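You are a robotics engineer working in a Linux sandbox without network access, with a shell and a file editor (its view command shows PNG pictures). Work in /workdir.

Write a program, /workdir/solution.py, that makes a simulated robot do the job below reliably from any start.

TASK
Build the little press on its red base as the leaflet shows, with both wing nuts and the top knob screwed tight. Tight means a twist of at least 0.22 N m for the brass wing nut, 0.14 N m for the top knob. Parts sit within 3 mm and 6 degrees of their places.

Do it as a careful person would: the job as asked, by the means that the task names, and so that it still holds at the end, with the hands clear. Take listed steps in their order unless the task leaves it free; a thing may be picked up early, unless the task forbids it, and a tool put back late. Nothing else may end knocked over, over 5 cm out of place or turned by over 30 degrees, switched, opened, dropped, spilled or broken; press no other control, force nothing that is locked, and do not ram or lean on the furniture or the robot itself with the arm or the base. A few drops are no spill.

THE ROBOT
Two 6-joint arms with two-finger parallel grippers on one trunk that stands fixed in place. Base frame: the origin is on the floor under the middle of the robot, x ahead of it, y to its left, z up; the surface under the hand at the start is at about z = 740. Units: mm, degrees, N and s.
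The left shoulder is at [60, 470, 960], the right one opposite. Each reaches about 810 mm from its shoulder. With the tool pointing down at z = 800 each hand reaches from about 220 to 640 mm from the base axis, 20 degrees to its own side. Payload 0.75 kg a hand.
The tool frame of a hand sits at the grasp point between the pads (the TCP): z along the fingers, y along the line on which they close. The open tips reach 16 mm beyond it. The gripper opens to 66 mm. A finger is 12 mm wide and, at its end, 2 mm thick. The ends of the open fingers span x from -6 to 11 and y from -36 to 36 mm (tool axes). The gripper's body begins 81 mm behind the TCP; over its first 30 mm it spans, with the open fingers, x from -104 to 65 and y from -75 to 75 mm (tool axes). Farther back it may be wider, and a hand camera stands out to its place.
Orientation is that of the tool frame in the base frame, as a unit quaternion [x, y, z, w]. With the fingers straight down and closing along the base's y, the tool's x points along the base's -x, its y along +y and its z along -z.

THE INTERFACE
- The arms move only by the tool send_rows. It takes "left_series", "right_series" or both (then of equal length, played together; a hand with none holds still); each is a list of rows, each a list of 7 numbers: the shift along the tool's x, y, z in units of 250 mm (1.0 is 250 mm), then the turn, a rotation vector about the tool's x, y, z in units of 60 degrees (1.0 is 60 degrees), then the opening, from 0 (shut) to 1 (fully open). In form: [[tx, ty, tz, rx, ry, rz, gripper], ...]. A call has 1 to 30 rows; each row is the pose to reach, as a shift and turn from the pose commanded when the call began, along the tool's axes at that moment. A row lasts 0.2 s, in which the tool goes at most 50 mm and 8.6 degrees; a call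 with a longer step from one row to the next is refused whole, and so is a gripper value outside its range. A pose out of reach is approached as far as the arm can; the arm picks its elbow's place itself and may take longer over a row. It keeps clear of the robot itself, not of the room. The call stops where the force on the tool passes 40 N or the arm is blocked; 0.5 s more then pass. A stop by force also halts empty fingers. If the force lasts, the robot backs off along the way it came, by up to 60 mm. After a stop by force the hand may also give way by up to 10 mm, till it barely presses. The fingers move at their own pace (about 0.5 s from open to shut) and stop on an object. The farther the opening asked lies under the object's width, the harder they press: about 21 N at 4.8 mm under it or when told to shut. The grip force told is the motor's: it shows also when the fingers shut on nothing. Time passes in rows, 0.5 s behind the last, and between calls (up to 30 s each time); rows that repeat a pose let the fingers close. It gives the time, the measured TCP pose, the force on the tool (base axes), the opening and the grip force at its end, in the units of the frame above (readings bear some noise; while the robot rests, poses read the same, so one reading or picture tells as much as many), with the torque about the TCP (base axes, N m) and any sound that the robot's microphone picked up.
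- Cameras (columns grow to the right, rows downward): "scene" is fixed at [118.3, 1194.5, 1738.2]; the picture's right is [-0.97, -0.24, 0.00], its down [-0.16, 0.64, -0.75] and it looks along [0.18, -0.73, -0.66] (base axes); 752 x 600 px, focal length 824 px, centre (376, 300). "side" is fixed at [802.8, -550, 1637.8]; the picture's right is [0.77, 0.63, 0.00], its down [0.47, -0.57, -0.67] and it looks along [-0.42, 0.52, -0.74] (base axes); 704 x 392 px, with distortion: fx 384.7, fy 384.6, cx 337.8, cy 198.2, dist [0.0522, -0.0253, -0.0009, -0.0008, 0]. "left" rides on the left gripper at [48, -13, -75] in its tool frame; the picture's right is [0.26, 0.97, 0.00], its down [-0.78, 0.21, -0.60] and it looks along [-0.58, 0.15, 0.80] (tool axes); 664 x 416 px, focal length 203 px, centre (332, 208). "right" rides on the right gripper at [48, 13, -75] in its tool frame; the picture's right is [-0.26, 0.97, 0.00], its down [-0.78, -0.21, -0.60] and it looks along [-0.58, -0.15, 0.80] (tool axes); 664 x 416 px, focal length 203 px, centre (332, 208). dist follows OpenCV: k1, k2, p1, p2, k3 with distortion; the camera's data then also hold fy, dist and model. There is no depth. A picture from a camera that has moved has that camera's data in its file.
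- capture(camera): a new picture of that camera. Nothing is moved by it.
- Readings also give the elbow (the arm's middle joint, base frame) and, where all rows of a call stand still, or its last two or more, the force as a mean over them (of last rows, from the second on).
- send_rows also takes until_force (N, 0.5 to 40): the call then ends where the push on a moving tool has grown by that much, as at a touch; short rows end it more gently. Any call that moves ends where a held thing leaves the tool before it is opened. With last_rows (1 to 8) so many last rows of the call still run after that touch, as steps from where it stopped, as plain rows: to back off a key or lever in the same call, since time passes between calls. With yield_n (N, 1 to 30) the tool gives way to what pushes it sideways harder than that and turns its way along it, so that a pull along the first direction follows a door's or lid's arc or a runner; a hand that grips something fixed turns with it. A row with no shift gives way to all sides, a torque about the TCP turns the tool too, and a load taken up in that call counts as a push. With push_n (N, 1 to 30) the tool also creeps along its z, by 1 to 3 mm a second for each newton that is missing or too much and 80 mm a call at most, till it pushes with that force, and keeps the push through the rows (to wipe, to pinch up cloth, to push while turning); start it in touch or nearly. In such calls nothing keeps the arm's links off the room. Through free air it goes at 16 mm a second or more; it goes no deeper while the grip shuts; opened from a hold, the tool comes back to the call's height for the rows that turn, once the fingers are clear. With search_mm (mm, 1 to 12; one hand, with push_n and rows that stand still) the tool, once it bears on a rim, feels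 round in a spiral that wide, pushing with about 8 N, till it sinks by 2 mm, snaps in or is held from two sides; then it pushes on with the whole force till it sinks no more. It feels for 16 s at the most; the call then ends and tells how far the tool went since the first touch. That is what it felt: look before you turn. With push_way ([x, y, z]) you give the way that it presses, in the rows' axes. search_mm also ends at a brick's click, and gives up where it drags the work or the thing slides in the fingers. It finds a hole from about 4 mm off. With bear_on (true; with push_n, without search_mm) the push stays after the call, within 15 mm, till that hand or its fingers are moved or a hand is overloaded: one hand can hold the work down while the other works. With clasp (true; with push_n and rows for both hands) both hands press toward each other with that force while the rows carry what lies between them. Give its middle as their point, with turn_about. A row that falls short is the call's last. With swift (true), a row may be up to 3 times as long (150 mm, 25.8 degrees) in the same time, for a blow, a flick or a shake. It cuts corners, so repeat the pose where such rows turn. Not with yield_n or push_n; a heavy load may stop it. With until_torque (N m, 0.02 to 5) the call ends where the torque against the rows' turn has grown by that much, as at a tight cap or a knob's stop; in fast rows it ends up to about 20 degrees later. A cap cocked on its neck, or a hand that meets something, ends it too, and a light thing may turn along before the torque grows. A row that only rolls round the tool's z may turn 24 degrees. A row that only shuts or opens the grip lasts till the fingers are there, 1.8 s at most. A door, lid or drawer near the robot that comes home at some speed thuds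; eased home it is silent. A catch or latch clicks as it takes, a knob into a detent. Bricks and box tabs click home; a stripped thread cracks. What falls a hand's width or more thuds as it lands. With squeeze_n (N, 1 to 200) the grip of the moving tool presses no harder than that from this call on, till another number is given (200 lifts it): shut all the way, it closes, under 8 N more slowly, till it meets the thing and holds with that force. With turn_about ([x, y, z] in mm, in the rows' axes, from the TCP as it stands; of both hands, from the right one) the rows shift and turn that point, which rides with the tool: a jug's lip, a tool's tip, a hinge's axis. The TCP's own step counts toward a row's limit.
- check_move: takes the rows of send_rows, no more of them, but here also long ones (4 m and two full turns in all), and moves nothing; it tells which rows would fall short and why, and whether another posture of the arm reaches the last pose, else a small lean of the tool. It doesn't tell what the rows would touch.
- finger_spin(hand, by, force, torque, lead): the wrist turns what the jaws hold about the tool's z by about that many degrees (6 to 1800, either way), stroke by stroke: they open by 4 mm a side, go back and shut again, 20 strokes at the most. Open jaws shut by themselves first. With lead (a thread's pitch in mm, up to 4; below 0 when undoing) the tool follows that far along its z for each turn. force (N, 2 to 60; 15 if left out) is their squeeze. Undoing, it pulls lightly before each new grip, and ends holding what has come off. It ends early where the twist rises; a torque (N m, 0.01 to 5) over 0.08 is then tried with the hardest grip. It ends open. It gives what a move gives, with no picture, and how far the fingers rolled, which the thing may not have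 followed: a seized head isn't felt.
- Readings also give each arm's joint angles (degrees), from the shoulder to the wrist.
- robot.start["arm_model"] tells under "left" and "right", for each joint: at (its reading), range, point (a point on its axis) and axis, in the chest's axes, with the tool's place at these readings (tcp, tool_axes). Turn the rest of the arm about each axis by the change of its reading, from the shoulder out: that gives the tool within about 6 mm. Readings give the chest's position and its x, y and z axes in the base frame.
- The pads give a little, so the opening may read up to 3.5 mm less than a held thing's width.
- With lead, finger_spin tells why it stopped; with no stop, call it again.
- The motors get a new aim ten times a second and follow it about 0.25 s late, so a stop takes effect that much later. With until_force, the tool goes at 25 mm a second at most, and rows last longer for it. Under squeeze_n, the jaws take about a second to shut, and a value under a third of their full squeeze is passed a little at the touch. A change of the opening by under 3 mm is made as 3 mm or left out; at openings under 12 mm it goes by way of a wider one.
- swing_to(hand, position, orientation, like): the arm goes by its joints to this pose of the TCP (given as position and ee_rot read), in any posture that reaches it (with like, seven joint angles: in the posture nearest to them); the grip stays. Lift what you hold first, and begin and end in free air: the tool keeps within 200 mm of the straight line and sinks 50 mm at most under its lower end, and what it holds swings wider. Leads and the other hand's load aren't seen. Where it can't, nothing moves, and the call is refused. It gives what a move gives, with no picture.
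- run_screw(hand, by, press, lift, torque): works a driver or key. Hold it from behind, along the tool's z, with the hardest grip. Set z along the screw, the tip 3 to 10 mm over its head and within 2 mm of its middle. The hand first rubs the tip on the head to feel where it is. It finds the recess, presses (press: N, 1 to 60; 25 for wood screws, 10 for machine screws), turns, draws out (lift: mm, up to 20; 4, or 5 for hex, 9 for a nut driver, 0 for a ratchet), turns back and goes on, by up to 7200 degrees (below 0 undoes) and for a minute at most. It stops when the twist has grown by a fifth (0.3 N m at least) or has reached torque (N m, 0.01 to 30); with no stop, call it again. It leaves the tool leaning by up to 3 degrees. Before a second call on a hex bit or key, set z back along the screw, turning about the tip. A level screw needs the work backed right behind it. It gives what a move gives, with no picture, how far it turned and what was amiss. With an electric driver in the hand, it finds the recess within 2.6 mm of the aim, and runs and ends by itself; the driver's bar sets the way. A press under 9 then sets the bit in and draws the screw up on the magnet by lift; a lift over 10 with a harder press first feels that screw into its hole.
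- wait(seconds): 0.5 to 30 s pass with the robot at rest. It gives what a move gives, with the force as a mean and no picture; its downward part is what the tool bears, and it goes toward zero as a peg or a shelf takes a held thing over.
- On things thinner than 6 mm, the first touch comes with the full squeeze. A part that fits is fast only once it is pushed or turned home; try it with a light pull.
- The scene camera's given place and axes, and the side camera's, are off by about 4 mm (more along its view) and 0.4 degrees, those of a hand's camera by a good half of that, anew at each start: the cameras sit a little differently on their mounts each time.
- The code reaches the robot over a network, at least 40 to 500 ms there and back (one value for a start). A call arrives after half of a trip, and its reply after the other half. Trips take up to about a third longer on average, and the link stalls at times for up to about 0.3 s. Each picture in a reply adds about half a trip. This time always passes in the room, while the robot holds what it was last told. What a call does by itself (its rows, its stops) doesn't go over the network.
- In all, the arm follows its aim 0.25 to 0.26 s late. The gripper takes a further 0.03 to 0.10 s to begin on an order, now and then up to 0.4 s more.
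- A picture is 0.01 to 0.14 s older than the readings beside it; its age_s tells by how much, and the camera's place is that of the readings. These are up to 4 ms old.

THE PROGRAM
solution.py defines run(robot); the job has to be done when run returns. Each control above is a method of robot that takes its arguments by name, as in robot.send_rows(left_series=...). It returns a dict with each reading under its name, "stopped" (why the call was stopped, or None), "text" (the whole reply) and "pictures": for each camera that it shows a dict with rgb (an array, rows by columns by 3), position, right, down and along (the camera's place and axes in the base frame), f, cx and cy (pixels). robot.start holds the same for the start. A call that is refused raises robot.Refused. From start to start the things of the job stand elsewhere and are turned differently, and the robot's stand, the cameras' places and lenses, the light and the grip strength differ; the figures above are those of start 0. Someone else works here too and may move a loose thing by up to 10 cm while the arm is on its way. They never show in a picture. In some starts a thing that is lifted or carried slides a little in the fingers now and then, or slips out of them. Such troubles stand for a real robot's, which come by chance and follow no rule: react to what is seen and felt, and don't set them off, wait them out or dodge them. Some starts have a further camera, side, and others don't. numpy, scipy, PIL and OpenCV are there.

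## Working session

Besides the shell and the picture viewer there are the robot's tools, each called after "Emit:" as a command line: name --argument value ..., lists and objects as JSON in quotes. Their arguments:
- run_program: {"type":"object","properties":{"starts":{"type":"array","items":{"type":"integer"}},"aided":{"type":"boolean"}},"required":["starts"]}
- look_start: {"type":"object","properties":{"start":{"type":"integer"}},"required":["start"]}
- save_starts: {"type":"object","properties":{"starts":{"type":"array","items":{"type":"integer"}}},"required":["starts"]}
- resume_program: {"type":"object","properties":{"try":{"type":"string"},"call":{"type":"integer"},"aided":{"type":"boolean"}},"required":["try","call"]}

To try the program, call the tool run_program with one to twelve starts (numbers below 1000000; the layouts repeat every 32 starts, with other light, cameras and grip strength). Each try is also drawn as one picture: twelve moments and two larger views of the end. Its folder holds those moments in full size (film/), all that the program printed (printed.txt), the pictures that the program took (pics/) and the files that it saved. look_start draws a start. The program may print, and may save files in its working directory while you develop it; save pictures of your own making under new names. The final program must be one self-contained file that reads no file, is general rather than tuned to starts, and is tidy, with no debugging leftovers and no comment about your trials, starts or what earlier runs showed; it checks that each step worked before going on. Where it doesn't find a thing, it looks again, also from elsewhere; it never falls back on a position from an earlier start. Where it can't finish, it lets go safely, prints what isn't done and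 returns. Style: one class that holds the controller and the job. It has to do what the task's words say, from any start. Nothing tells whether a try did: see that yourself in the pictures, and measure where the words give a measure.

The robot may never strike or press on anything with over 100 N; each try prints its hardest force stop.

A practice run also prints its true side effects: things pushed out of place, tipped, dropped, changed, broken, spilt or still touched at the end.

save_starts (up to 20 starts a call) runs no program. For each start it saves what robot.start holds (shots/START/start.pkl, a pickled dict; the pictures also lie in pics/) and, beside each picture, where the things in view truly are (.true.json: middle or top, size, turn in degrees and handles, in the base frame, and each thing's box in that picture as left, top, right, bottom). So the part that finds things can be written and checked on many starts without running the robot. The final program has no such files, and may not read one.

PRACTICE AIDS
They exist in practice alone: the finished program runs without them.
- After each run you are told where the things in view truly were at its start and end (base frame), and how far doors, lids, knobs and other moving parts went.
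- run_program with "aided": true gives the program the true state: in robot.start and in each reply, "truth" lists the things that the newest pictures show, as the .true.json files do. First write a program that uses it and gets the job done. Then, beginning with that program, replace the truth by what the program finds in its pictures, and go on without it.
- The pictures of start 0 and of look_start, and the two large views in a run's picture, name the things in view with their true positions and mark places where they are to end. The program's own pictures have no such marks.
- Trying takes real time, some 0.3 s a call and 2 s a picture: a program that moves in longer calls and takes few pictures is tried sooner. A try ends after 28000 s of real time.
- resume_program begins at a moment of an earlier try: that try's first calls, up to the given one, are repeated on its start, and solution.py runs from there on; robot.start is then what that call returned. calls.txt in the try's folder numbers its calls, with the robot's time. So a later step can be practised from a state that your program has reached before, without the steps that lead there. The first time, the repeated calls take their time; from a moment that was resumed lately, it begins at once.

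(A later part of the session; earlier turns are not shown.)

```bash
cd /workdir && cat dev/src/55_find.py
```

```text
# ------------------------------------------------------------------ finding things

GRID_STEP = 3
GRID = np.moveaxis(np.mgrid[200:850:GRID_STEP, -780:700:GRID_STEP], 0, -1)
SIGNS = {'base': (RED, 18, 72), 'beam': (WOOD, 11, 43), 'wheel': (RED, 10, 45), 'hoop': (None, 14, 58),
         'plate': (None, 2, 40), 'stave': (WOOD, 10, 26), 'nut': (BRASS, 9, 10), 'knob': (BLACK, 16, 11)}


def likeness(view, pixels, paint):
    """How much the pixels look like a paint, from 0 to 1."""
    red, green, blue = np.moveaxis(np.log(pick_pixels(view.rgb, pixels) / view.white + 0.05), -1, 0)
    warm, yellow = red - green, green - blue
    if paint == RED:
        return ramp(warm - np.maximum(yellow, 0), 0.2, 0.5)
    if paint == WOOD:
        return ramp(warm, 0.05, 0.13) * ramp(yellow, 0.05, 0.12) * ramp(yellow - warm, 0.45, 0.2)
    if paint == BRASS:
        return ramp(yellow - 0.8 * warm, 0.15, 0.45) * ramp(warm, 0, 0.1)
    return ramp(green, -0.45, -0.85) * ramp(warm + yellow, 0.15, 0)


def cover(view, bodies):
    """A mask of the pixels that show the fingers or one of the bodies."""
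    mask = view.hidden.copy()
    for shape, pose in seen_from(view, bodies):
        for corners in shape.pieces:
            corners = apply(pose, corners)
            if corners[:, 2].min() > 20:
                cv2.fillConvexPoly(mask, cv2.convexHull(project(view, corners).round().astype(np.int32)), 1)
    return cv2.dilate(mask, np.ones((3, 3), np.uint8))


def likely_places(views, name, others=()):
    """Places on the table, the likeliest first, that show a thing's sign: a disc of its paint, or a rim."""
    paint, height, radius = SIGNS[name]
    total, count = 0, 0.7
    for view in views:
        pixels, seen = pixels_of(view, apply(inverse(view.pose), np.insert(GRID, 2, TABLE_Z + height, -1)))
        seen &= pick_pixels(cover(view, others), pixels) == 0
        if paint is None:
            slopes = np.gradient(cv2.remap(view.tones, pixels.astype(np.float32), None, cv2.INTER_LINEAR), axis=(0, 1))
            slopes = slopes[0] + 1j * slopes[1]
            sign = np.square(slopes).sum(-1) / (np.square(np.abs(slopes)).sum(-1) + 0.03 ** 2)
        else:
            sign = likeness(view, pixels, paint)
        total, count = total + sign * seen, count + seen
    x, y = np.mgrid[-33:34, -33:34] * GRID_STEP
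    signs, apart = total / count, np.hypot(x, y) - radius
    if paint is None:
        rim = np.exp(2j * np.arctan2(y, x) - np.square(apart / 2.5)) * GRID_STEP ** 2 / (28 * radius)
        scores = sum(cv2.filter2D(np.array(part(signs)), -1, np.array(part(rim))) for part in (np.real, np.imag))
    else:
        inner, outer = (cv2.filter2D(signs, -1, area / area.sum()) for area in (apart < 0, abs(apart - 18) < 6))
        off_table = np.maximum(np.percentile(inner, 30, 0), np.percentile(inner, 30, 1)[:, None])
        scores = inner - 0.8 * outer - 3 * off_table
    while scores.max() > 0.08:
        place = GRID[np.unravel_index(scores.argmax(), scores.shape)]
        yield place, scores.max()
        scores[np.linalg.norm(GRID - place, axis=-1) < 25] = 0


def find_base(views):
    """The base's pose, or None."""
    for place, _ in islice(likely_places(views, 'base'), 3):
        fits = [fit_base(view, shift(*place, TABLE_Z), spread(10, 10, .1, .1, .1, .1), 30) for view in views]
        fit = max(fits, key=lambda fit: fit.quality * (fit.weight > 150))
        if fit.quality > 0.35 and fit.weight > 150:
            return shift(*fit.pose[:2, 3], TABLE_Z)
    return None


def fit_base(view, guess, doubt, reach, others=(), reaches=(5, 3, 2, 2)):
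    slides = level_slides(reach, max(1.5, reach / 18))
    guess = search_shape([view], SHAPES['base'], [guess], slides, others, 400)[0]
    return fit_shape(view, SHAPES['base'], guess, doubt, others, reaches)


def fit_base_freely(view, guess, reach):
    """Fits the base for a camera that may be turned far from where it is taken to be."""
    doubt = spread(20, 20, 20, 5, 5, 5)
    rough = fit_base(view, guess, doubt, reach, reaches=(10, 7, 5, 3))
    return max((fit_shape(view, SHAPES['base'], rough.pose @ turn(Z, yaw), doubt, reaches=(7, 5, 3, 2, 2))
                for yaw in (0, -7, 7, -14, 14)), key=lambda fit: fit.quality)


def find_leaflet(views, base):
    """The pose of the leaflet, which stands behind the base, or None."""
    shape, guesses = SHAPES['leaflet'], base @ shift(280) @ turn(Z, np.arange(-24, 25, 2))
    fits = [fit_shape(view, shape, search_shape([view], shape, guesses, level_slides(140, 4))[0],
                      spread(10, 10, 3, .3, 1, 2)) for view in views]
    best = max(fits, key=lambda fit: fit.quality * (fit.weight > 70))
    return best.pose if best.quality > 0.5 else None


def fit_part(view, kind, guess, doubt, others):
    """Fits a part to a picture, doubt being given along the base's axes."""
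    level = np.kron(np.eye(2), guess[:3, :3].T)
    doubt = level @ doubt @ level.T + spread(0, 0, 0, 0, 0, 5 * kind.round)
    fit = fit_shape(view, kind.shape, guess, doubt, others)
    fit.sound = fit.quality > 0.3 and fit.weight > 12
    return fit


def fit_resting(views, kind, spot, reach, others, rests=None):
    """Fits a part that lies near a spot on the table, in whichever way. Returns its fit in each view."""
    guesses = np.concatenate([spot @ lies for lies in kind.lies[:rests]])
    found = search_shape(views, kind.shape, guesses, level_slides(reach, 1.5), others, 100)
    guesses = [*found, *guesses][:3]
    tries = [[fit_part(view, kind, guess, spread(4, 4, 1, *[.7 + tilt_of(guess) / 30] * 2, 8), others)
              for view in views] for guess in guesses]
    return max(tries, key=lambda fits: sum(fit.quality * fit.sound for fit in fits))


def fit_seated(view, kind, place, rise, others):
    """Fits a part that should be at a place in the press, or on its stud up to rise over that place."""
    guesses = [place]
    if kind.pitch:
        spins = turn(Z, np.arange(0, max(kind.look_alike, 1), 15))
        slides = np.outer(np.arange(rise + 1), (0, 0, 1))
        guesses = search_shape([view], kind.shape, place @ spins, slides, others)[:2]
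    doubt = spread(.6, .6, .6, .6, .6, 5 if kind.pitch else 1.5)
    fit = max((fit_part(view, kind, guess, doubt, others) for guess in guesses), key=lambda fit: fit.quality)
    if kind.name == 'hoop':
        fit.sound &= fit.quality > 0.52
    if kind.name == 'stave':
        top = fit_shape(view, STAVE_TOP, place, spread(1, 1, .6, .6, .6, 1.5), others)
        fit.sound &= top.weight > 20 and top.quality > 0.36 and top.quality + fit.quality > 0.78
    return fit


def fit_astray(views, kind, place, others):
    """The pose of a part that sits too high at its place in the press, or leans there, or None."""
    angles = np.arange(-30, 31, 6) if kind.name == 'stave' else np.zeros(1)
    guesses = [shift(z=up) @ place @ lean for up in (0, 6, 12) for lean in np.r_[turn(X, angles[::2]), turn(Y, angles)]]
    tries = [[fit_part(view, kind, guess, spread(2, 2, 3, 3, 3, 4), others) for view in views]
             for guess in search_shape(views, kind.shape, guesses, level_slides(8, 1), others)[:3]]
    fits = max(tries, key=lambda fits: sum(fit.quality * fit.sound for fit in fits))
    best = max(fits, key=lambda fit: fit.quality * fit.sound * min(fit.weight, 80))
    return best.pose if best.sound and np.mean([fit.quality for fit in fits if fit.weight > 12]) > 0.3 else None


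def band_contrast(view, pose, others):
    """How much darker a picture is on the bands of a stave at pose than on those of one turned end for end."""
    shape = SHAPES['stave']
    corners = np.clip(project(view, apply(inverse(view.pose) @ pose, shape.corners)), 0, view.size)
    pixels = np.stack(np.meshgrid(*np.linspace(corners.min(0), corners.max(0), 50).T), -1).reshape(-1, 2)
    pixels = pixels[pick_pixels(view.hidden, pixels) == 0]
    hits = [trace(view, seen_from(view, [(shape, way), *others]), pixels) for way in (pose, pose @ END_FOR_END)]
    shown = (hits[0].body <= 0) & (hits[1].body <= 0) & ((hits[0].paint == BLACK) != (hits[1].paint == BLACK))
    this, that = (np.log(pick_pixels(view.rgb, pixels[shown & (hit.paint == BLACK)])[:, 0] + 8.0) for hit in hits)
    count = min(len(this), len(that))
    return (that.mean() - this.mean()) * ramp(count, 2, 20) if count else 0.0


def nearest_views(views, kind, spot, others, count=3):
    """The views that show most of a part at a spot."""
    shown = [expected_edges(view, kind.shape, inverse(view.pose) @ spot @ kind.rests[0], seen_from(view, others)).weight.sum()
             * view.focal / (inverse(view.pose) @ spot)[2, 3] for view in views]
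    return [views[number] for number in np.argsort(shown)[::-1][:count] if shown[number] > 0]


def identify(views, kind, place, others):
    """The pose of a part of this kind near a place on the table, and how well it fits the pictures."""
    spot = shift(*place, TABLE_Z)
    views = nearest_views(views, kind, spot, others)
    if not views:
        return spot, 0.0
    fits = fit_resting(views, kind, spot, 18, others)
    return max(fits, key=lambda fit: fit.quality * fit.sound).pose, np.mean([fit.quality * fit.sound for fit in fits])
```

```bash
cd /workdir && cat > dev/mont.py <<'E'
import sys,glob,cv2,numpy as np
run=sys.argv[1]; a,b=int(sys.argv[2]),int(sys.argv[3]); cols=int(sys.argv[4]) if len(sys.argv)>4 else 3
fs=sorted((int(f.split('/')[-1].split('_')[0]),f) for f in glob.glob(f'/workdir/runs/{run}/pics/*.png'))
fs=[(n,f) for n,f in fs if a<=n<=b and (len(sys.argv)<6 or any(k in f for k in sys.argv[5].split(',')))]
W=1500//cols; H=int(W*416/664); ims=[]
for n,f in fs:
    im=cv2.resize(cv2.imread(f),(W,H),interpolation=cv2.INTER_AREA); cv2.putText(im,f.split('/')[-1][:-4],(4,16),0,.55,(0,255,255),2); ims.append(im)
while len(ims)%cols: ims.append(ims[0]*0)
cv2.imwrite('/workdir/view/a.png',np.vstack([np.hstack(ims[i:i+cols]) for i in range(0,len(ims),cols)])); print([n for n,_ in fs])
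E
awk '$1>560 && $1<612 && /capture/ {printf "%s@%s ", $1,$2}' runs/033_start26/calls.txt; python dev/mont.py 033_start26 560 611 3
```

```text
607@1004.1 611@1017.9 Traceback (most recent call last):
  File "/workdir/dev/mont.py", line 9, in <module>
    cv2.imwrite('/workdir/view/a.png',np.vstack([np.hstack(ims[i:i+cols]) for i in range(0,len(ims),cols)])); print([n for n,_ in fs])
                                      ~~~~~~~~~^^^^^^^^^^^^^^^^^^^^^^^^^^^^^^^^^^^^^^^^^^^^^^^^^^^^^^^^^^^^
    return _nx.concatenate(arrs, 0, dtype=dtype, casting=casting)
           ~~~~~~~~~~~~~~~^^^^^^^^^^^^^^^^^^^^^^^^^^^^^^^^^^^^^^^
ValueError: need at least one array to concatenate
```

View /workdir/view/a.png

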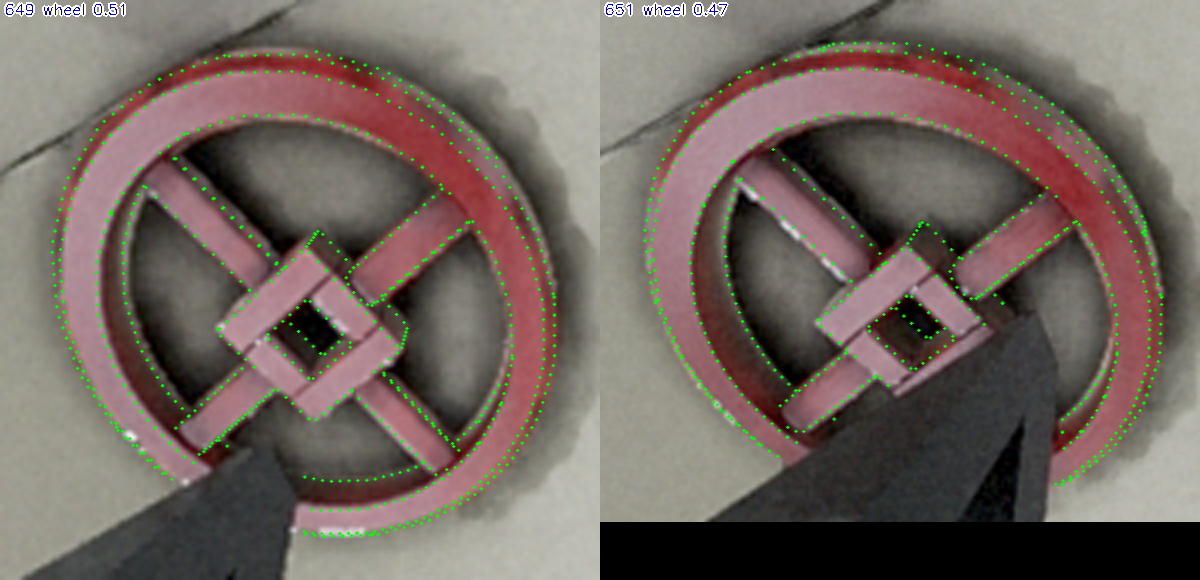

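```bash
cd /workdir && ls runs/033_start26/pics/*.png | sed 's/.*\///; s/.png//' | sort -n | awk -F_ '$1>380 && $1<660' | tr '\n' ' '; echo; awk '$1>380 && $1<612 && /capture/ {printf "%s@%s ", $1,$2}' runs/033_start26/calls.txt
```

```text
388_left 391_left 393_left 404_left 406_left 416_left 418_left 420_left 436_left 438_left 440_left 442_left 446_right 448_right 450_right 452_right 454_scene 455_side 457_left 459_left 469_left 471_left 483_left 486_right 488_right 498_right 500_right 507_right 509_right 511_right 518_right 520_right 522_right 536_right 540_left 653_left 658_left 
382@648.2 397@668.4 399@673.8 401@677.0 403@679.9 406@688.2 408@693.6 410@696.9 412@699.7 414@704.9 415@705.2 417@717.5 419@719.5 429@728.5 431@734.9 442@745.5 445@757.7 447@760.0 457@769.3 459@776.4 465@782.3 467@787.0 469@789.1 476@795.6 478@801.6 480@803.3 494@818.4 497@829.8 607@1004.1 611@1017.9 
```

```bash
cd /workdir && python dev/mont.py 033_start26 300 436 5
```

```text
[302, 304, 306, 308, 312, 314, 316, 318, 320, 321, 323, 325, 332, 335, 349, 351, 353, 359, 363, 365, 388, 391, 393, 404, 406, 416, 418, 420, 436]
```

View /workdir/view/a.png

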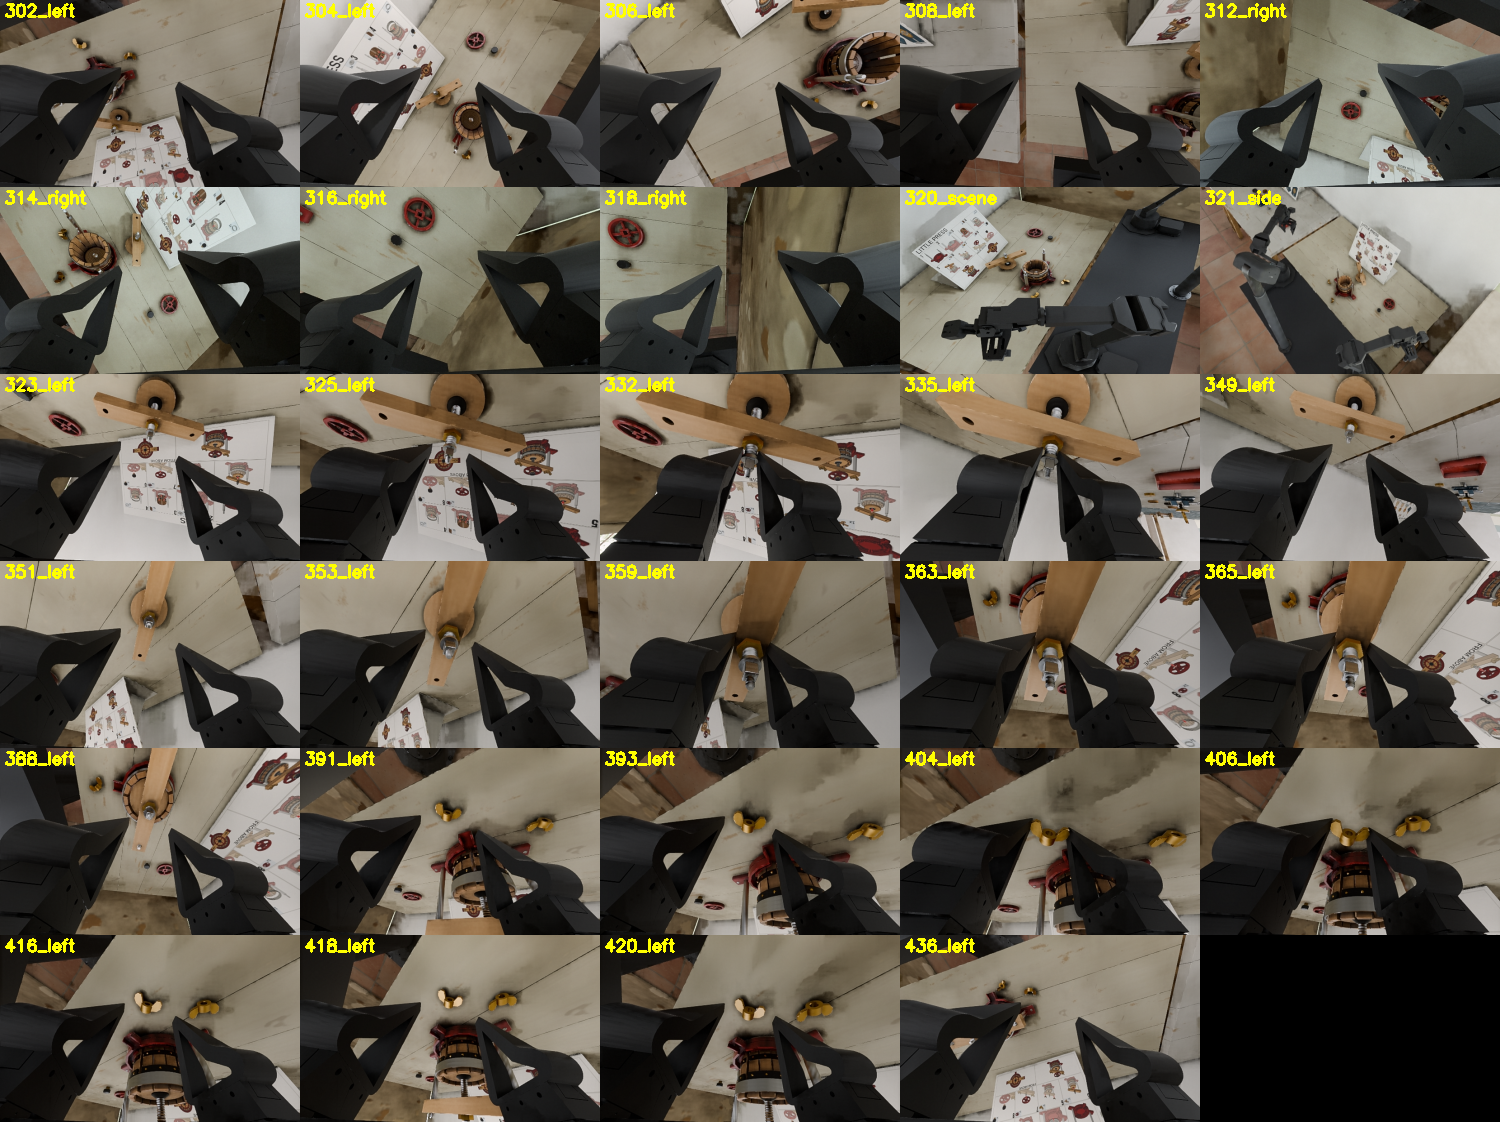

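```bash
cd /workdir && python dev/mont.py 033_start26 416 664 5 && sed -n '366,398p' runs/033_start26/calls.txt | tr '\n' ';' | sed 's/ s send_rows//g'; cat runs/033_start26/pics/420_left.json
```

```text
[416, 418, 420, 436, 438, 440, 442, 446, 448, 450, 452, 454, 455, 457, 459, 469, 471, 483, 486, 488, 498, 500, 507, 509, 511, 518, 520, 522, 536, 540, 653, 658, 660, 662, 664]
366 628.5 s capture;367 632.2;368 632.4 s capture;369 633.6;370 634.5;371 635.4;372 636.3;373 637.2;374 638.1;375 639.0;376 640.5;377 641.6;378 641.8 s capture;379 645.9;380 646.1 s capture;381 648.1;382 648.2 s capture;383 649.3;384 650.2;385 651.1;386 652.1;387 653.2;388 654.1;389 655.0;390 655.9;391 656.8;392 658.5;393 659.8;394 660.9;395 665.1;396 668.2;397 668.4 s capture;398 673.6;{"position": [242.3, 222.1, 851.1], "right": [0.689, 0.7237, -0.04], "down": [0.5295, -0.465, 0.7095], "along": [0.4948, -0.51, -0.7036], "f": 203.0, "cx": 332.0, "cy": 208.0, "age_s": 0.026}
```

View /workdir/view/a.png

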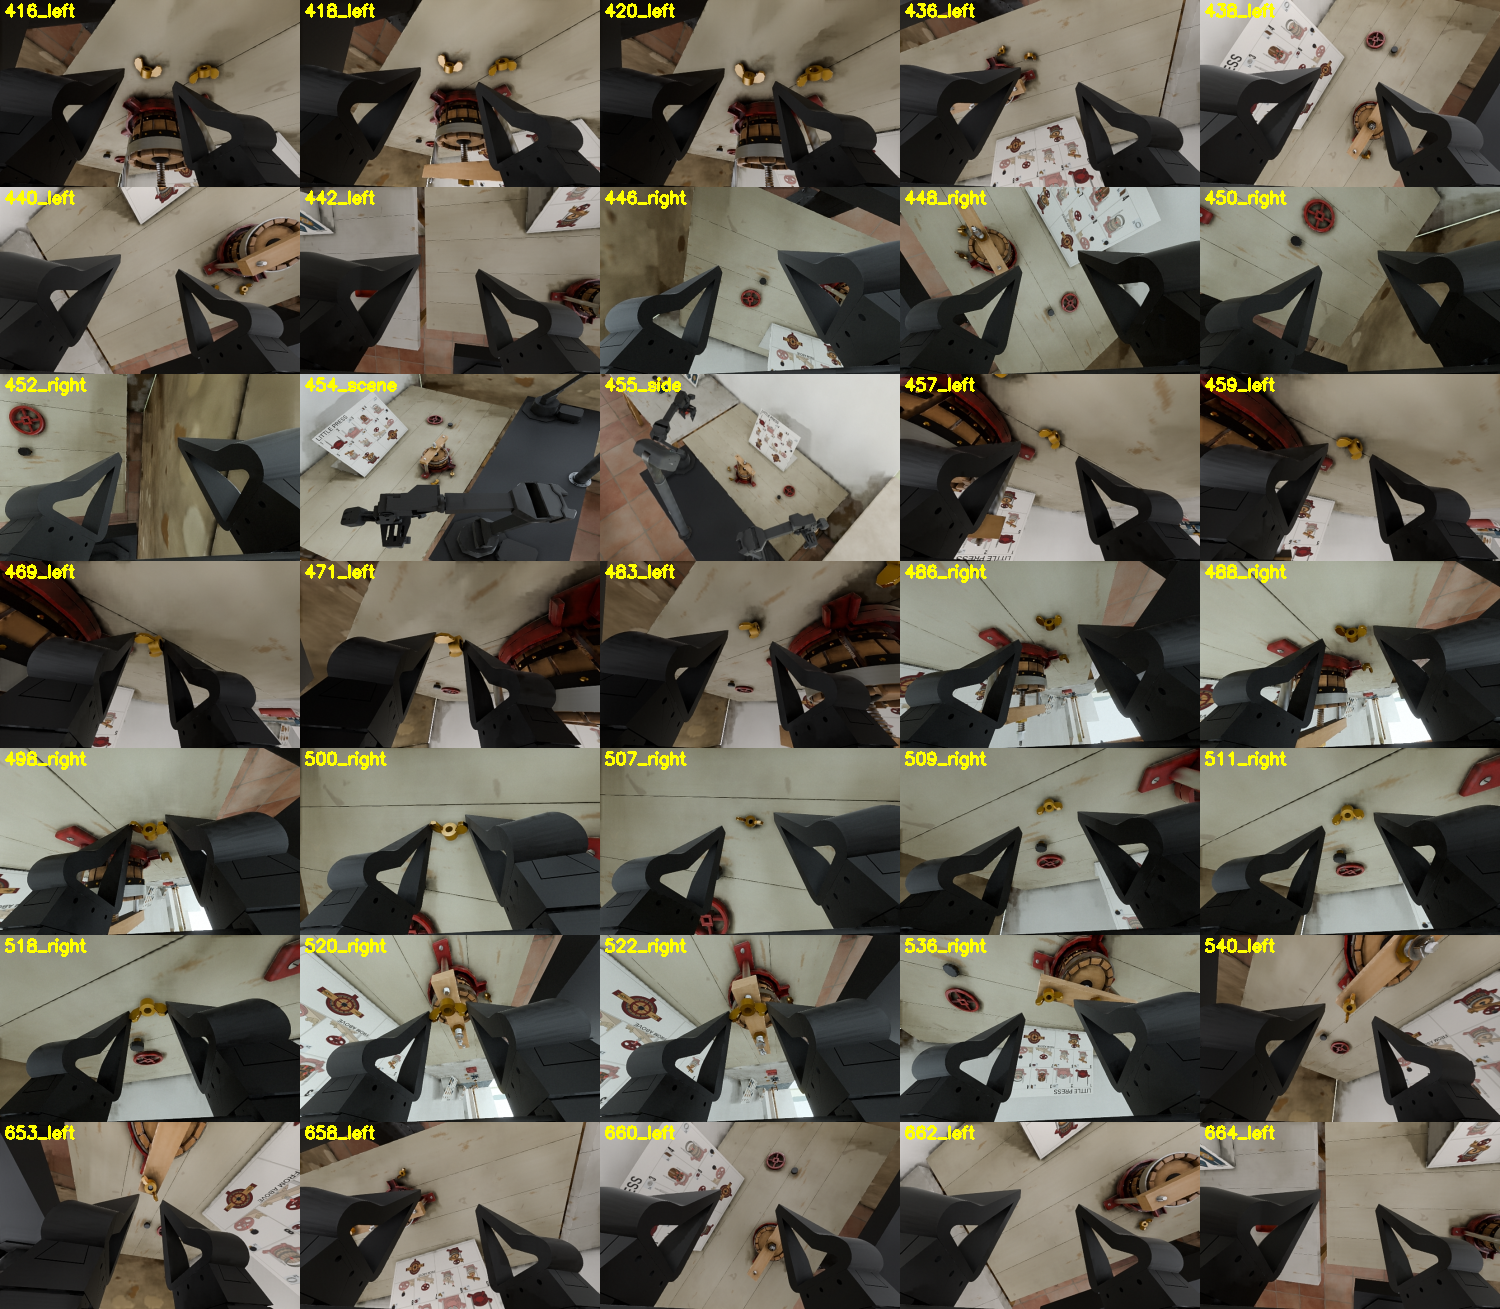

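```bash
cd /workdir && ls runs/033_start23/pics/*.png | sed 's/.*\///; s/.png//' | sort -n | awk -F_ '$1>40 && $1<160' | tr '\n' ' '; python dev/mont.py 033_start23 58 125 4; sed -n '/^SHAPES\|^def \|^[A-Z_]* = /p' dev/src/20_shapes.py | head -0; cat dev/src/20_shapes.py | sed -n '60,150p'
```

```text
042_left 045_left 047_left 050_left 054_right 056_right 059_right 061_right 064_scene 065_side 068_right 070_right 079_right 083_right 095_right 099_left 101_left 107_left 111_left 124_left 128_right 130_right 136_right 138_right 141_right 155_right 157_right 159_right [59, 61, 64, 65, 68, 70, 79, 83, 95, 99, 101, 107, 111, 124]
        sharp=(planes[faces[:, 0], :3] * planes[faces[:, 1], :3]).sum(1) < .88)


FLOOR_Z = 14.0
POST_Y = 88.0
STAVE_RADIUS = 50.0
STAVE_HEIGHT = 80.0


def base_pieces():
    red = arc(69.5, 74.9, FLOOR_Z, 26.2, -172.5, 172.5, 16)
    for slot in range(0, 360, 72):
        red += arc(40.7, 44.7, FLOOR_Z, 19.3, slot - 26.2, slot + 26.2, 6)
        red += arc(55.4, 60.5, FLOOR_Z, 21.5, slot - 26.2, slot + 26.2, 6)
    steel = []
    for side in (-1, 1):
        red += [box(-15.7, 15.7, side * 65, side * 120.2, 0, 10),
                box(-97.5, -68.5, side * 9.2, side * 12.5, FLOOR_Z, 22.2)]
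        steel += [rod(7, 10, 123.7, 16, y=side * POST_Y),
                  lathe([(3.3, 123.7), (3.3, 153), (1.8, 155)], 16, y=side * POST_Y)]
    return ([(piece, RED, SHADE) for piece in red] + [(piece, STEEL) for piece in steel]
            + [(rod(72.4, 0, FLOOR_Z, 32), SHADE), (box(-97.5, -68.5, -12.5, 12.5, 10, FLOOR_Z), SHADE)])


def plate_pieces():
    radii = [ring + side for ring in (31, 26, 21, 16, 11) for side in (0.8, -0.8)]
    holes = [(rod(radius, 2, 3.02 + 0.02 * k, 24), STEEL if k % 2 else HOLE) for k, radius in enumerate(radii)]
    return holes + [(rod(40, 0, 3, 40), STEEL), (rod(4, 3, 13, 16), STEEL), (rod(7.7, 13, 27), STEEL)]


def stave_pieces():
    slats = [(apply(turn(Z, angle), box(45.8, 54, -8.6, 8.6, 0, STAVE_HEIGHT)), WOOD) for angle in (-22.6, 0, 22.6)]
    bands = arc(53.7, 56, 15.5, 24.6, -31.3, 31.3, 6) + arc(53.7, 58.2, 47, 57.8, -31.4, 31.4, 6)
    return [(corners - (STAVE_RADIUS, 0, 0), paint) for corners, paint in slats + [(band, BLACK) for band in bands]]


def beam_pieces():
    holes = [(rod(4, 70.5, 71.55, 16, x=x), BLACK) for x in (-POST_Y, POST_Y)]
    return holes + [(rod(43.3, 0, 11.5, 32), WOOD), (box(-105, 105, -16, 16, 50.3, 71.5), WOOD),
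                    (rod(14.8, 11.5, 17.6), BLACK), (rod(6.5, 17.6, 92.5, 16), STEEL),
                    (apply(turn(Z, 30), rod(13, 71.5, 75, 6)), BRASS), (rod(9.3, 92.5, 96), STEEL),
                    (box(-4.9, 4.9, -4.9, 4.9, 96, 106), STEEL), (lathe([(3, 106), (3, 113), (1.8, 115)], 12), STEEL)]


def wheel_pieces():
    pieces = ring([(37, 0), (37, 11.8), (42.9, 11.8), (45, 9.8), (45, 2), (42.9, 0)], 0, 360, 24)
    for quarter in turn(Z, np.arange(4) * 90):
        pieces += [apply(quarter, box(5.5, 11.7, -11.7, 11.7, 0, 11.8)),
                   apply(quarter @ shift(z=6) @ turn(Y, 90), rod(3.5, 11.7, 38, 12))]
    return [(piece, RED) for piece in pieces]


def nut_pieces():
    wing = [(6.3, 1.75), (17.1, 6.5), (20.5, 12.1), (20.5, 18.6), (17, 22.4), (13.1, 22.1), (9, 15)]
    return [(rod(8.8, 0, 11), BRASS)] + [
        (np.array([[side * x, y, z] for x, z in wing for y in (-1.8, 1.8)]), BRASS) for side in (-1, 1)]


def leaflet_pieces():
    slant = turn(Z, -90) @ turn(X, 60)
    return [(apply(slant, box(-210, 210, low, high, -1, 0)), PAPER) for low, high in pairwise(np.linspace(0, 297, 13))]


def finger_pieces(gap):
    root = [(18.7, y, -34.9) for y in (7.1, 24.6)]
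    wedge = ([(x, y, 16.2) for x in (-1.25, 8.5) for y in (0, 1.6)] + root
             + [(-26.1, y, -52.6) for y in (7, 23)] + [(x, y, -57.5) for x in (-22.7, 20.5) for y in (7.2, 24)])
    knuckle = root + [(17.8 + 9.9 * np.cos(a), y, -49.3 + 9.9 * np.sin(a))
                      for a in np.radians(np.arange(-90, 60, 20)) for y in (7.1, 26)]
    pieces = np.array(wedge), np.array(knuckle), box(-18.5, 20.5, 7.7, 23.7, -80, -57)
    return [((piece + (0, gap / 2, 0)) * (1, side, 1), FINGER) for side in (1, -1) for piece in pieces]


SHAPES = {
    'base': make_shape(base_pieces(), 2.5),
    'leaflet': make_shape(leaflet_pieces(), 10),
    'plate': make_shape(plate_pieces(), 1.5),
    'stave': make_shape(stave_pieces()),
    'hoop': make_shape([(piece, STEEL) for piece in arc(56.5, 59.7, 0, 16, 0, 360, 40)], 3),
    'beam': make_shape(beam_pieces()),
    'nut': make_shape(nut_pieces(), 1.0),
    'wheel': make_shape(wheel_pieces()),
    'knob': make_shape([(rod(13.4, 10.8, 22.2, 24), BLACK), (rod(7, 0, 10.8, 16), BRASS)], 1.0),
}
STAVE_TOP = SimpleNamespace(**vars(SHAPES['stave']) | {
    name: getattr(SHAPES['stave'], name)[SHAPES['stave'].points[:, 2] > STAVE_HEIGHT - 8]
    for name in ('points', 'along', 'faces', 'piece', 'sharp')})
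# The studs are so thin that they could pass between the points of a finger, so they get a wider berth.
SHAPES['base'].pieces += [rod(7, 123, 161, y=side * POST_Y) for side in (-1, 1)]
```

View /workdir/view/a.png

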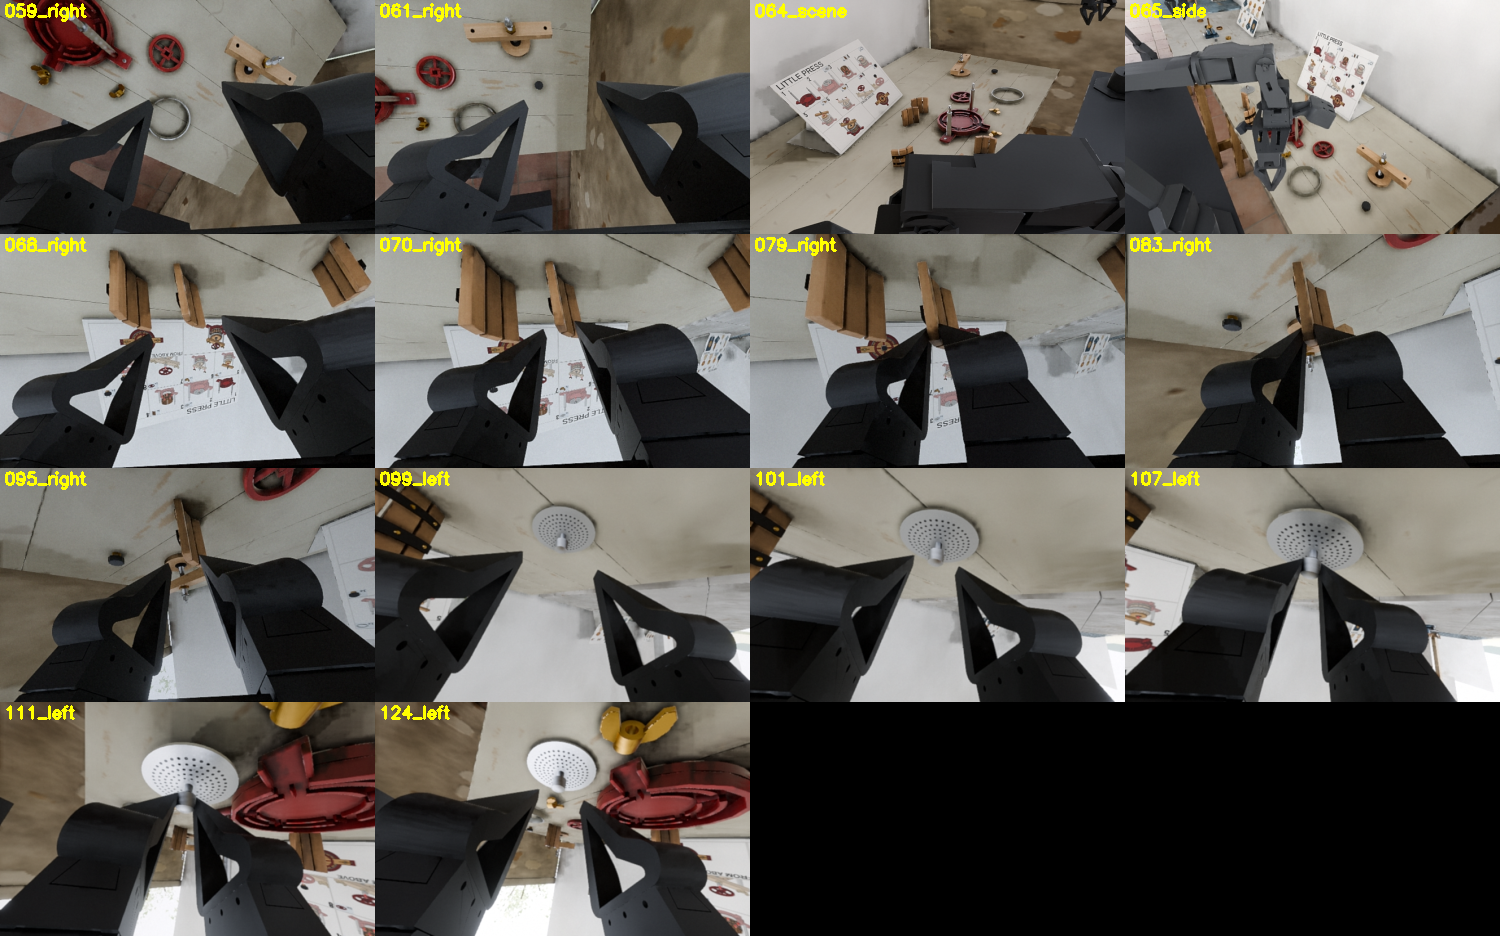

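```bash
cd /workdir && python dev/mont.py 033_start23 128 200 3
```

```text
[128, 130, 136, 138, 141, 155, 157, 159, 167, 169, 172, 187, 189, 191, 199]
```

View /workdir/view/a.png

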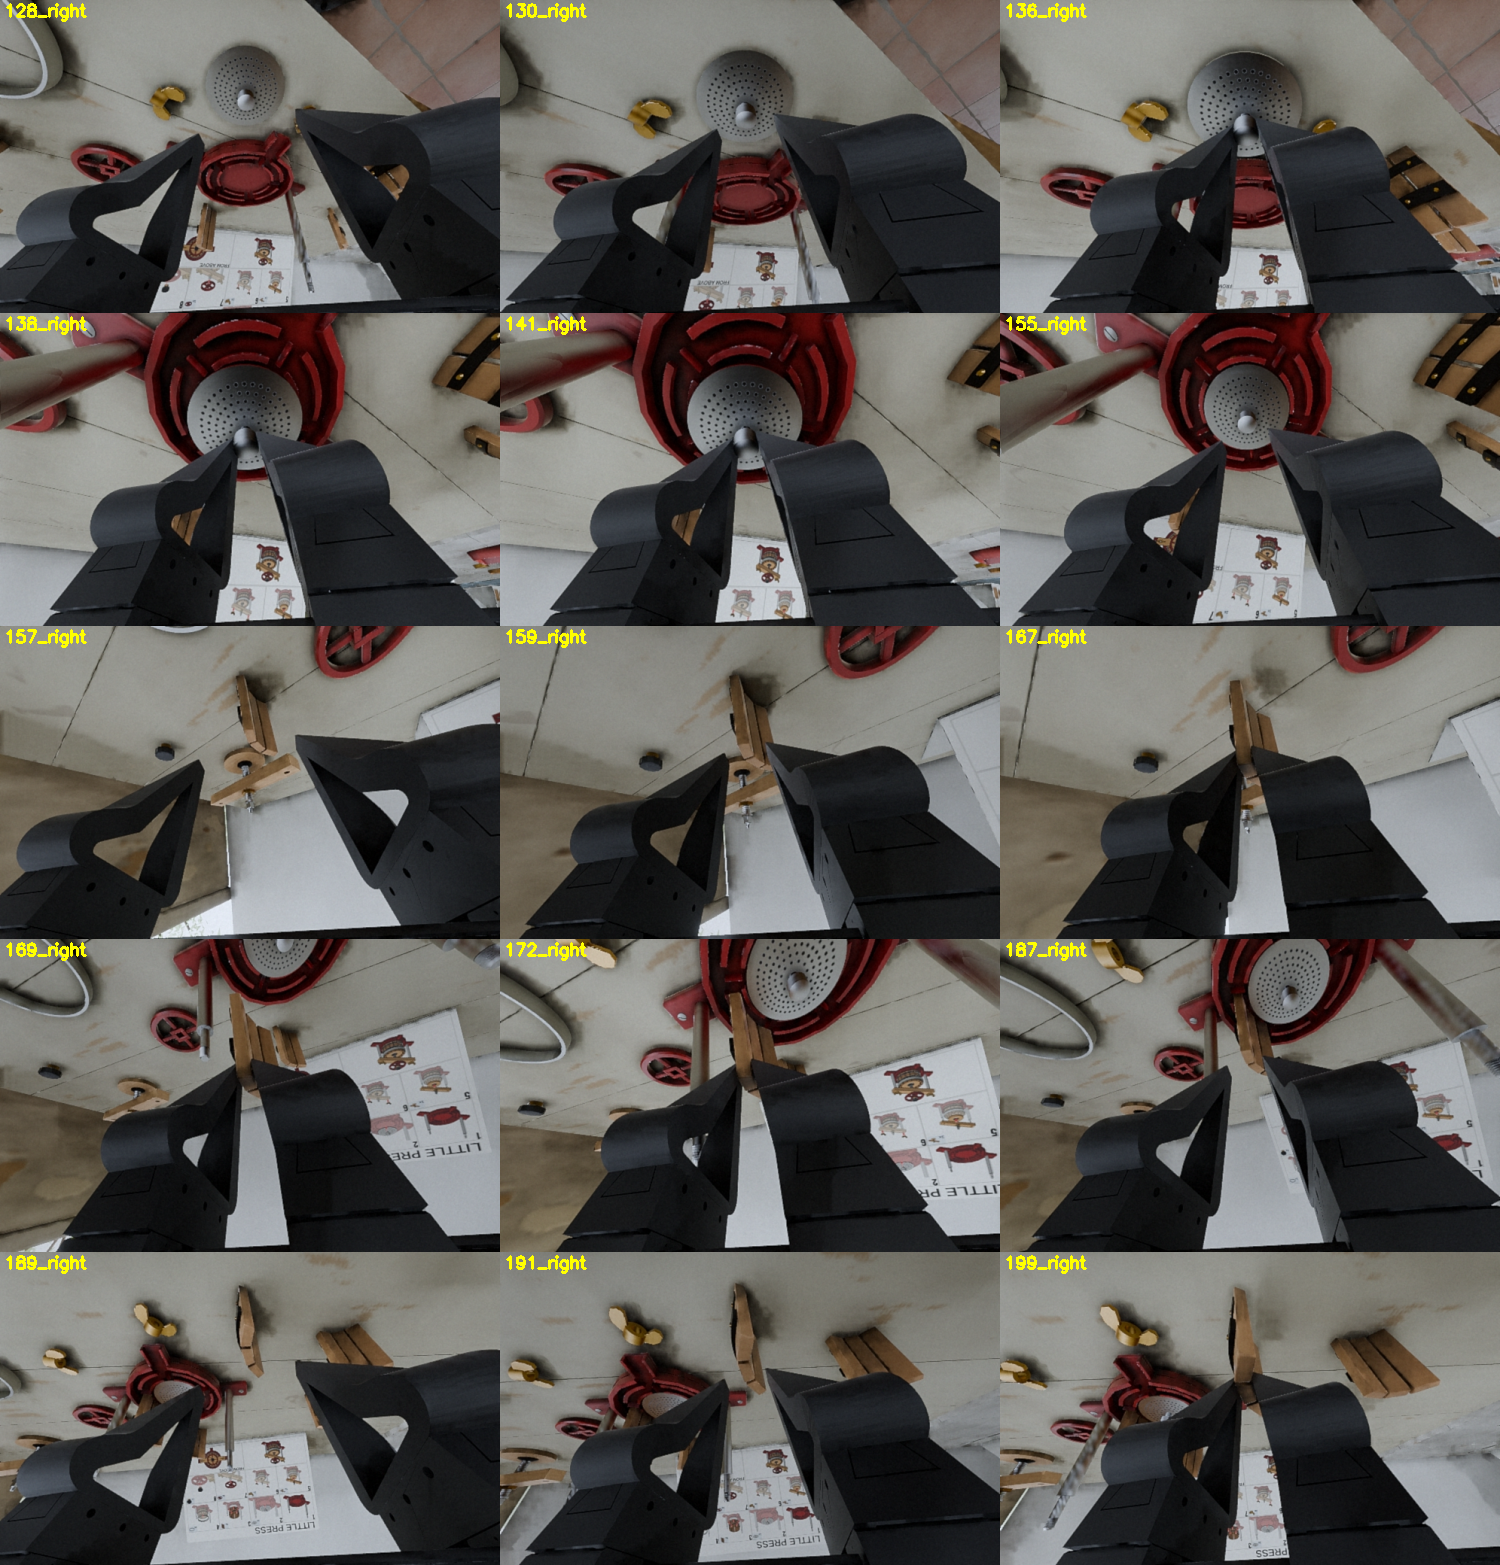

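```bash
cd /workdir/dev && grep -h "seat plate" ../runs/03[0-2]*/log.txt | cut -c1-110 | awk '{$1="";$2="";print}' | head -24; sed -n 1,60p dbg.py | cut -c1-200; sed -n '/^def make_view/,/^def project/p' src/30_vision.py
```

```text
  seat plate True q0.52 w853 [ 0.3 0.7 1. -0.1 -0.3 1.3] true [461 0 767] y-31 t0 z[754 781]
  seat plate True q0.67 w831 [ 0.4 -1.4 0.2 -0.1 -0.4 -0.3] true [460 -51 767] y147 t0 z[754 781]
  seat plate True q0.64 w869 [ 0.8 0.5 0.5 -0. -0. 1. ] true [461 0 768] y-167 t0 z[754 781]
  seat plate True q0.49 w956 [ 0.4 -0.7 2.4 0. -0.4 -1. ] true [460 100 767] y-160 t0 z[754 781]
  seat plate True q0.69 w881 [-0.7 -1.4 0.1 0.1 0. 0.3] true [410 -1 768] y77 t0 z[754 781]
  seat plate True q0.69 w869 [ 0.9 -0.1 0.9 -0.1 0. 0.3] true [511 0 767] y-17 t0 z[754 781]
  seat plate True q0.66 w865 [ 0.3 0.3 0.1 -0.2 -0.1 -0.1] true [510 49 767] y-41 t0 z[754 781]
  seat plate True q0.66 w596 [-0.5 -0.3 0.2 -0. -0.1 0.4] true [410 50 767] y-38 t0 z[754 781]
  seat plate True q0.57 w880 [ 0. -1. 0.9 -0. 0. -0.3] true [461 -1 767] y143 t0 z[754 781]
  seat plate True q0.66 w928 [-0.2 0.1 0.5 -0. -0.2 0.4] true [411 50 767] y35 t0 z[754 781]
  seat plate True q0.60 w698 [-0.1 -0.2 0.5 0. -0.3 -0.3] true [460 -50 767] y17 t0 z[754 781]
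  seat plate True q0.63 w863 [ 0.2 -0.1 0.2 -0. -0.1 0.3] true [461 0 767] y169 t0 z[754 781]
  seat plate True q0.67 w880 [ 0.9 -0.6 0.7 -0.1 -0.2 -0.4] true [411 -50 767] y111 t0 z[754 781]
  seat plate True q0.64 w805 [-1.4 -0.8 0.4 -0. -0.2 -0.1] true [ 410 -151 767] y63 t0 z[754 781]
  seat plate True q0.60 w923 [ 0.6 0.2 0.5 0.1 -0.3 -0.6] true [460 100 767] y-162 t0 z[754 781]
  seat plate True q0.69 w890 [ 1. 0.2 0.6 -0. 0. 0.2] true [511 0 767] y-19 t0 z[754 781]
  seat plate True q0.64 w870 [ 0.4 -0.4 0.6 0. -0. -0. ] true [511 50 767] y-39 t0 z[754 781]
  seat plate True q0.67 w924 [ 1. 0.7 1.2 0. -0.1 0.3] true [410 49 767] y-48 t0 z[754 781]
  seat plate True q0.62 w820 [-0.1 -0.1 0.6 -0.1 -0.1 0.9] true [460 0 767] y-32 t0 z[754 781]
  seat plate True q0.52 w866 [-0.3 -0.1 0.3 -0.3 -0.3 -0. ] true [460 -51 767] y150 t0 z[754 781]
import pickle, glob, time, json
import press
from press import *
from common import load, truth, sheet, gam, plot
np.set_printoptions(suppress=True,linewidth=200,precision=2)
def logs(*names): return [r for n in names for r in pickle.load(open(f'/workdir/runs/{n}/log.pkl','rb'))]
def campose(p): return from_axes(p['position'],[p[a] for a in('right','down','along')])
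def nominal_mount(h):
    s=1 if h=='left' else -1
    return from_axes([47.6,-12.5*s,-75],np.array([[.2563*s,-.7756,-.5769],[.9666,.2056*s,.153*s],[0,-.5968,.8024]]).T)
def overlay(view,items,others=(),scale=3,crop=None,pad=12,g=.7,text=None):
    B=inverse(view.pose); items=[(s,B@T) for s,T in items]; others=[(s,B@T) for s,T in others]
    pts=[expected_edges(view,sh,T,[o for o in items if o[1] is not T]+others,most=4000).pixels for sh,T in items]; u=np.vstack(pts) if pts else np.zeros((0,2))
    if crop is None: crop=np.r_[np.maximum(u.min(0)-pad,0),np.minimum(u.max(0)+pad,view.size)].astype(int) if len(u) else (0,0,*view.size)
    crop=np.array(crop)
    im=gam(view.rgb[crop[1]:crop[3],crop[0]:crop[2]],g)
    if scale>20: scale=scale/max(im.shape[:2])
    im=cv2.resize(im,None,fx=scale,fy=scale,interpolation=cv2.INTER_CUBIC)
    for k,p in enumerate(pts):
        for q in (p-crop[:2]+.5)*scale-.5: cv2.circle(im,(int(q[0]*4),int(q[1]*4)),4,[(0,255,0),(0,255,255),(0,90,255),(255,0,255)][k%4],-1,cv2.LINE_AA,2)
    if text: cv2.putText(im,text,(4,14),0,.5,(255,255,255),3); cv2.putText(im,text,(4,14),0,.5,(0,0,200),1)
    return im
NAMES={'drain plate':'plate','stave panel':'stave','press hoop':'hoop','press beam':'beam','hand wheel':'wheel','brass wing nut':'nut','top knob':'knob','leaflet':'leaflet'}
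def true_pose(t):
    c=np.array(t['centre'],float); R=turn(Z,t['yaw']); k=NAMES[t['name']]
    if k=='nut':
        R=R@turn(X,t['tilt']); return shift(*c)@R@shift(z=-11.5)
    return shift(*c)@R@shift(z=-t['size'][2]/2 if t['tilt'] or t['foot_top_z'][0]!=740 else 740-c[2])
def load_view(run,n):
    d=pickle.load(open(f'/workdir/runs/{run}/views/%04d.pkl'%n,'rb')); v=SimpleNamespace(**d); v.rgb=cv2.imdecode(d['rgb'],1); v.hidden=cv2.imdecode(d['hidden'],0); v.n=n
    add_tones(v); return v
def view_numbers(run): return sorted(int(f[-8:-4]) for f in glob.glob(f'/workdir/runs/{run}/views/*.pkl'))
def make_view(picture, pose):
    """A picture freed of distortion and colour cast, taken by a camera at pose."""
    rgb, focal = picture['rgb'], picture['f']
    centre = np.array([picture['cx'], picture['cy']]) - 0.5
    if picture.get('dist') is not None:
        lens, plain = (np.array([[focal, 0, centre[0]], [0, fy, centre[1]], [0, 0, 1]])
                       for fy in (picture.get('fy', focal), focal))
        rgb = cv2.undistort(rgb, lens, np.array(picture['dist']), None, plain)
    view = SimpleNamespace(rgb=rgb, focal=focal, centre=centre, size=np.array(rgb.shape[1::-1]), pose=pose,
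                           hidden=np.zeros(rgb.shape[:2], np.uint8))
    x, y = np.mgrid[260:640:8, -600:600:8].reshape(2, -1)
    pixels, seen = pixels_of(view, apply(inverse(pose), np.c_[x, y, np.full(x.shape, TABLE_Z)]))
    colours = pick_pixels(rgb, pixels[seen]).astype(float)
    colours = colours[(colours.min(1) > 55) & (colours.min(1) > 0.6 * colours.max(1))]
    white = np.median(colours, 0) if len(colours) > 10 else np.array([150, 148, 132])
    view.white = white
    add_tones(view)
    return view


def add_tones(view):
    """Brightness and two colour contrasts for each pixel, and their slopes in thousandths."""
    view.tones = (view.rgb / view.white).astype(np.float32) @ OPPONENT.T
    smooth = cv2.GaussianBlur(view.tones, (0, 0), 1.0)
    view.slopes = [cv2.Sobel(smooth, -1, 1 - k, k, scale=125).astype(np.int16) for k in (0, 1)]


def project(view, points):
```

```bash
cd /workdir && ls runs/033_start20/pics/*.png | sed 's/.*\///; s/.png//' | sort -n | awk -F_ '$1>280 && $1<460' | tr '\n' ' '; python dev/mont.py 033_start20 345 420 4
```

```text
282_left 291_left 295_right 297_right 305_right 307_right 311_right 327_right 329_right 333_left 335_left 337_left 339_left 341_left 348_left 351_left 360_left 364_right 366_right 372_right 374_right 376_right 391_right 393_right 395_right 397_right 403_right 406_right 408_right 421_right 423_right 425_right 431_right 435_right 438_right [348, 351, 360, 364, 366, 372, 374, 376, 391, 393, 395, 397, 403, 406, 408]
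```

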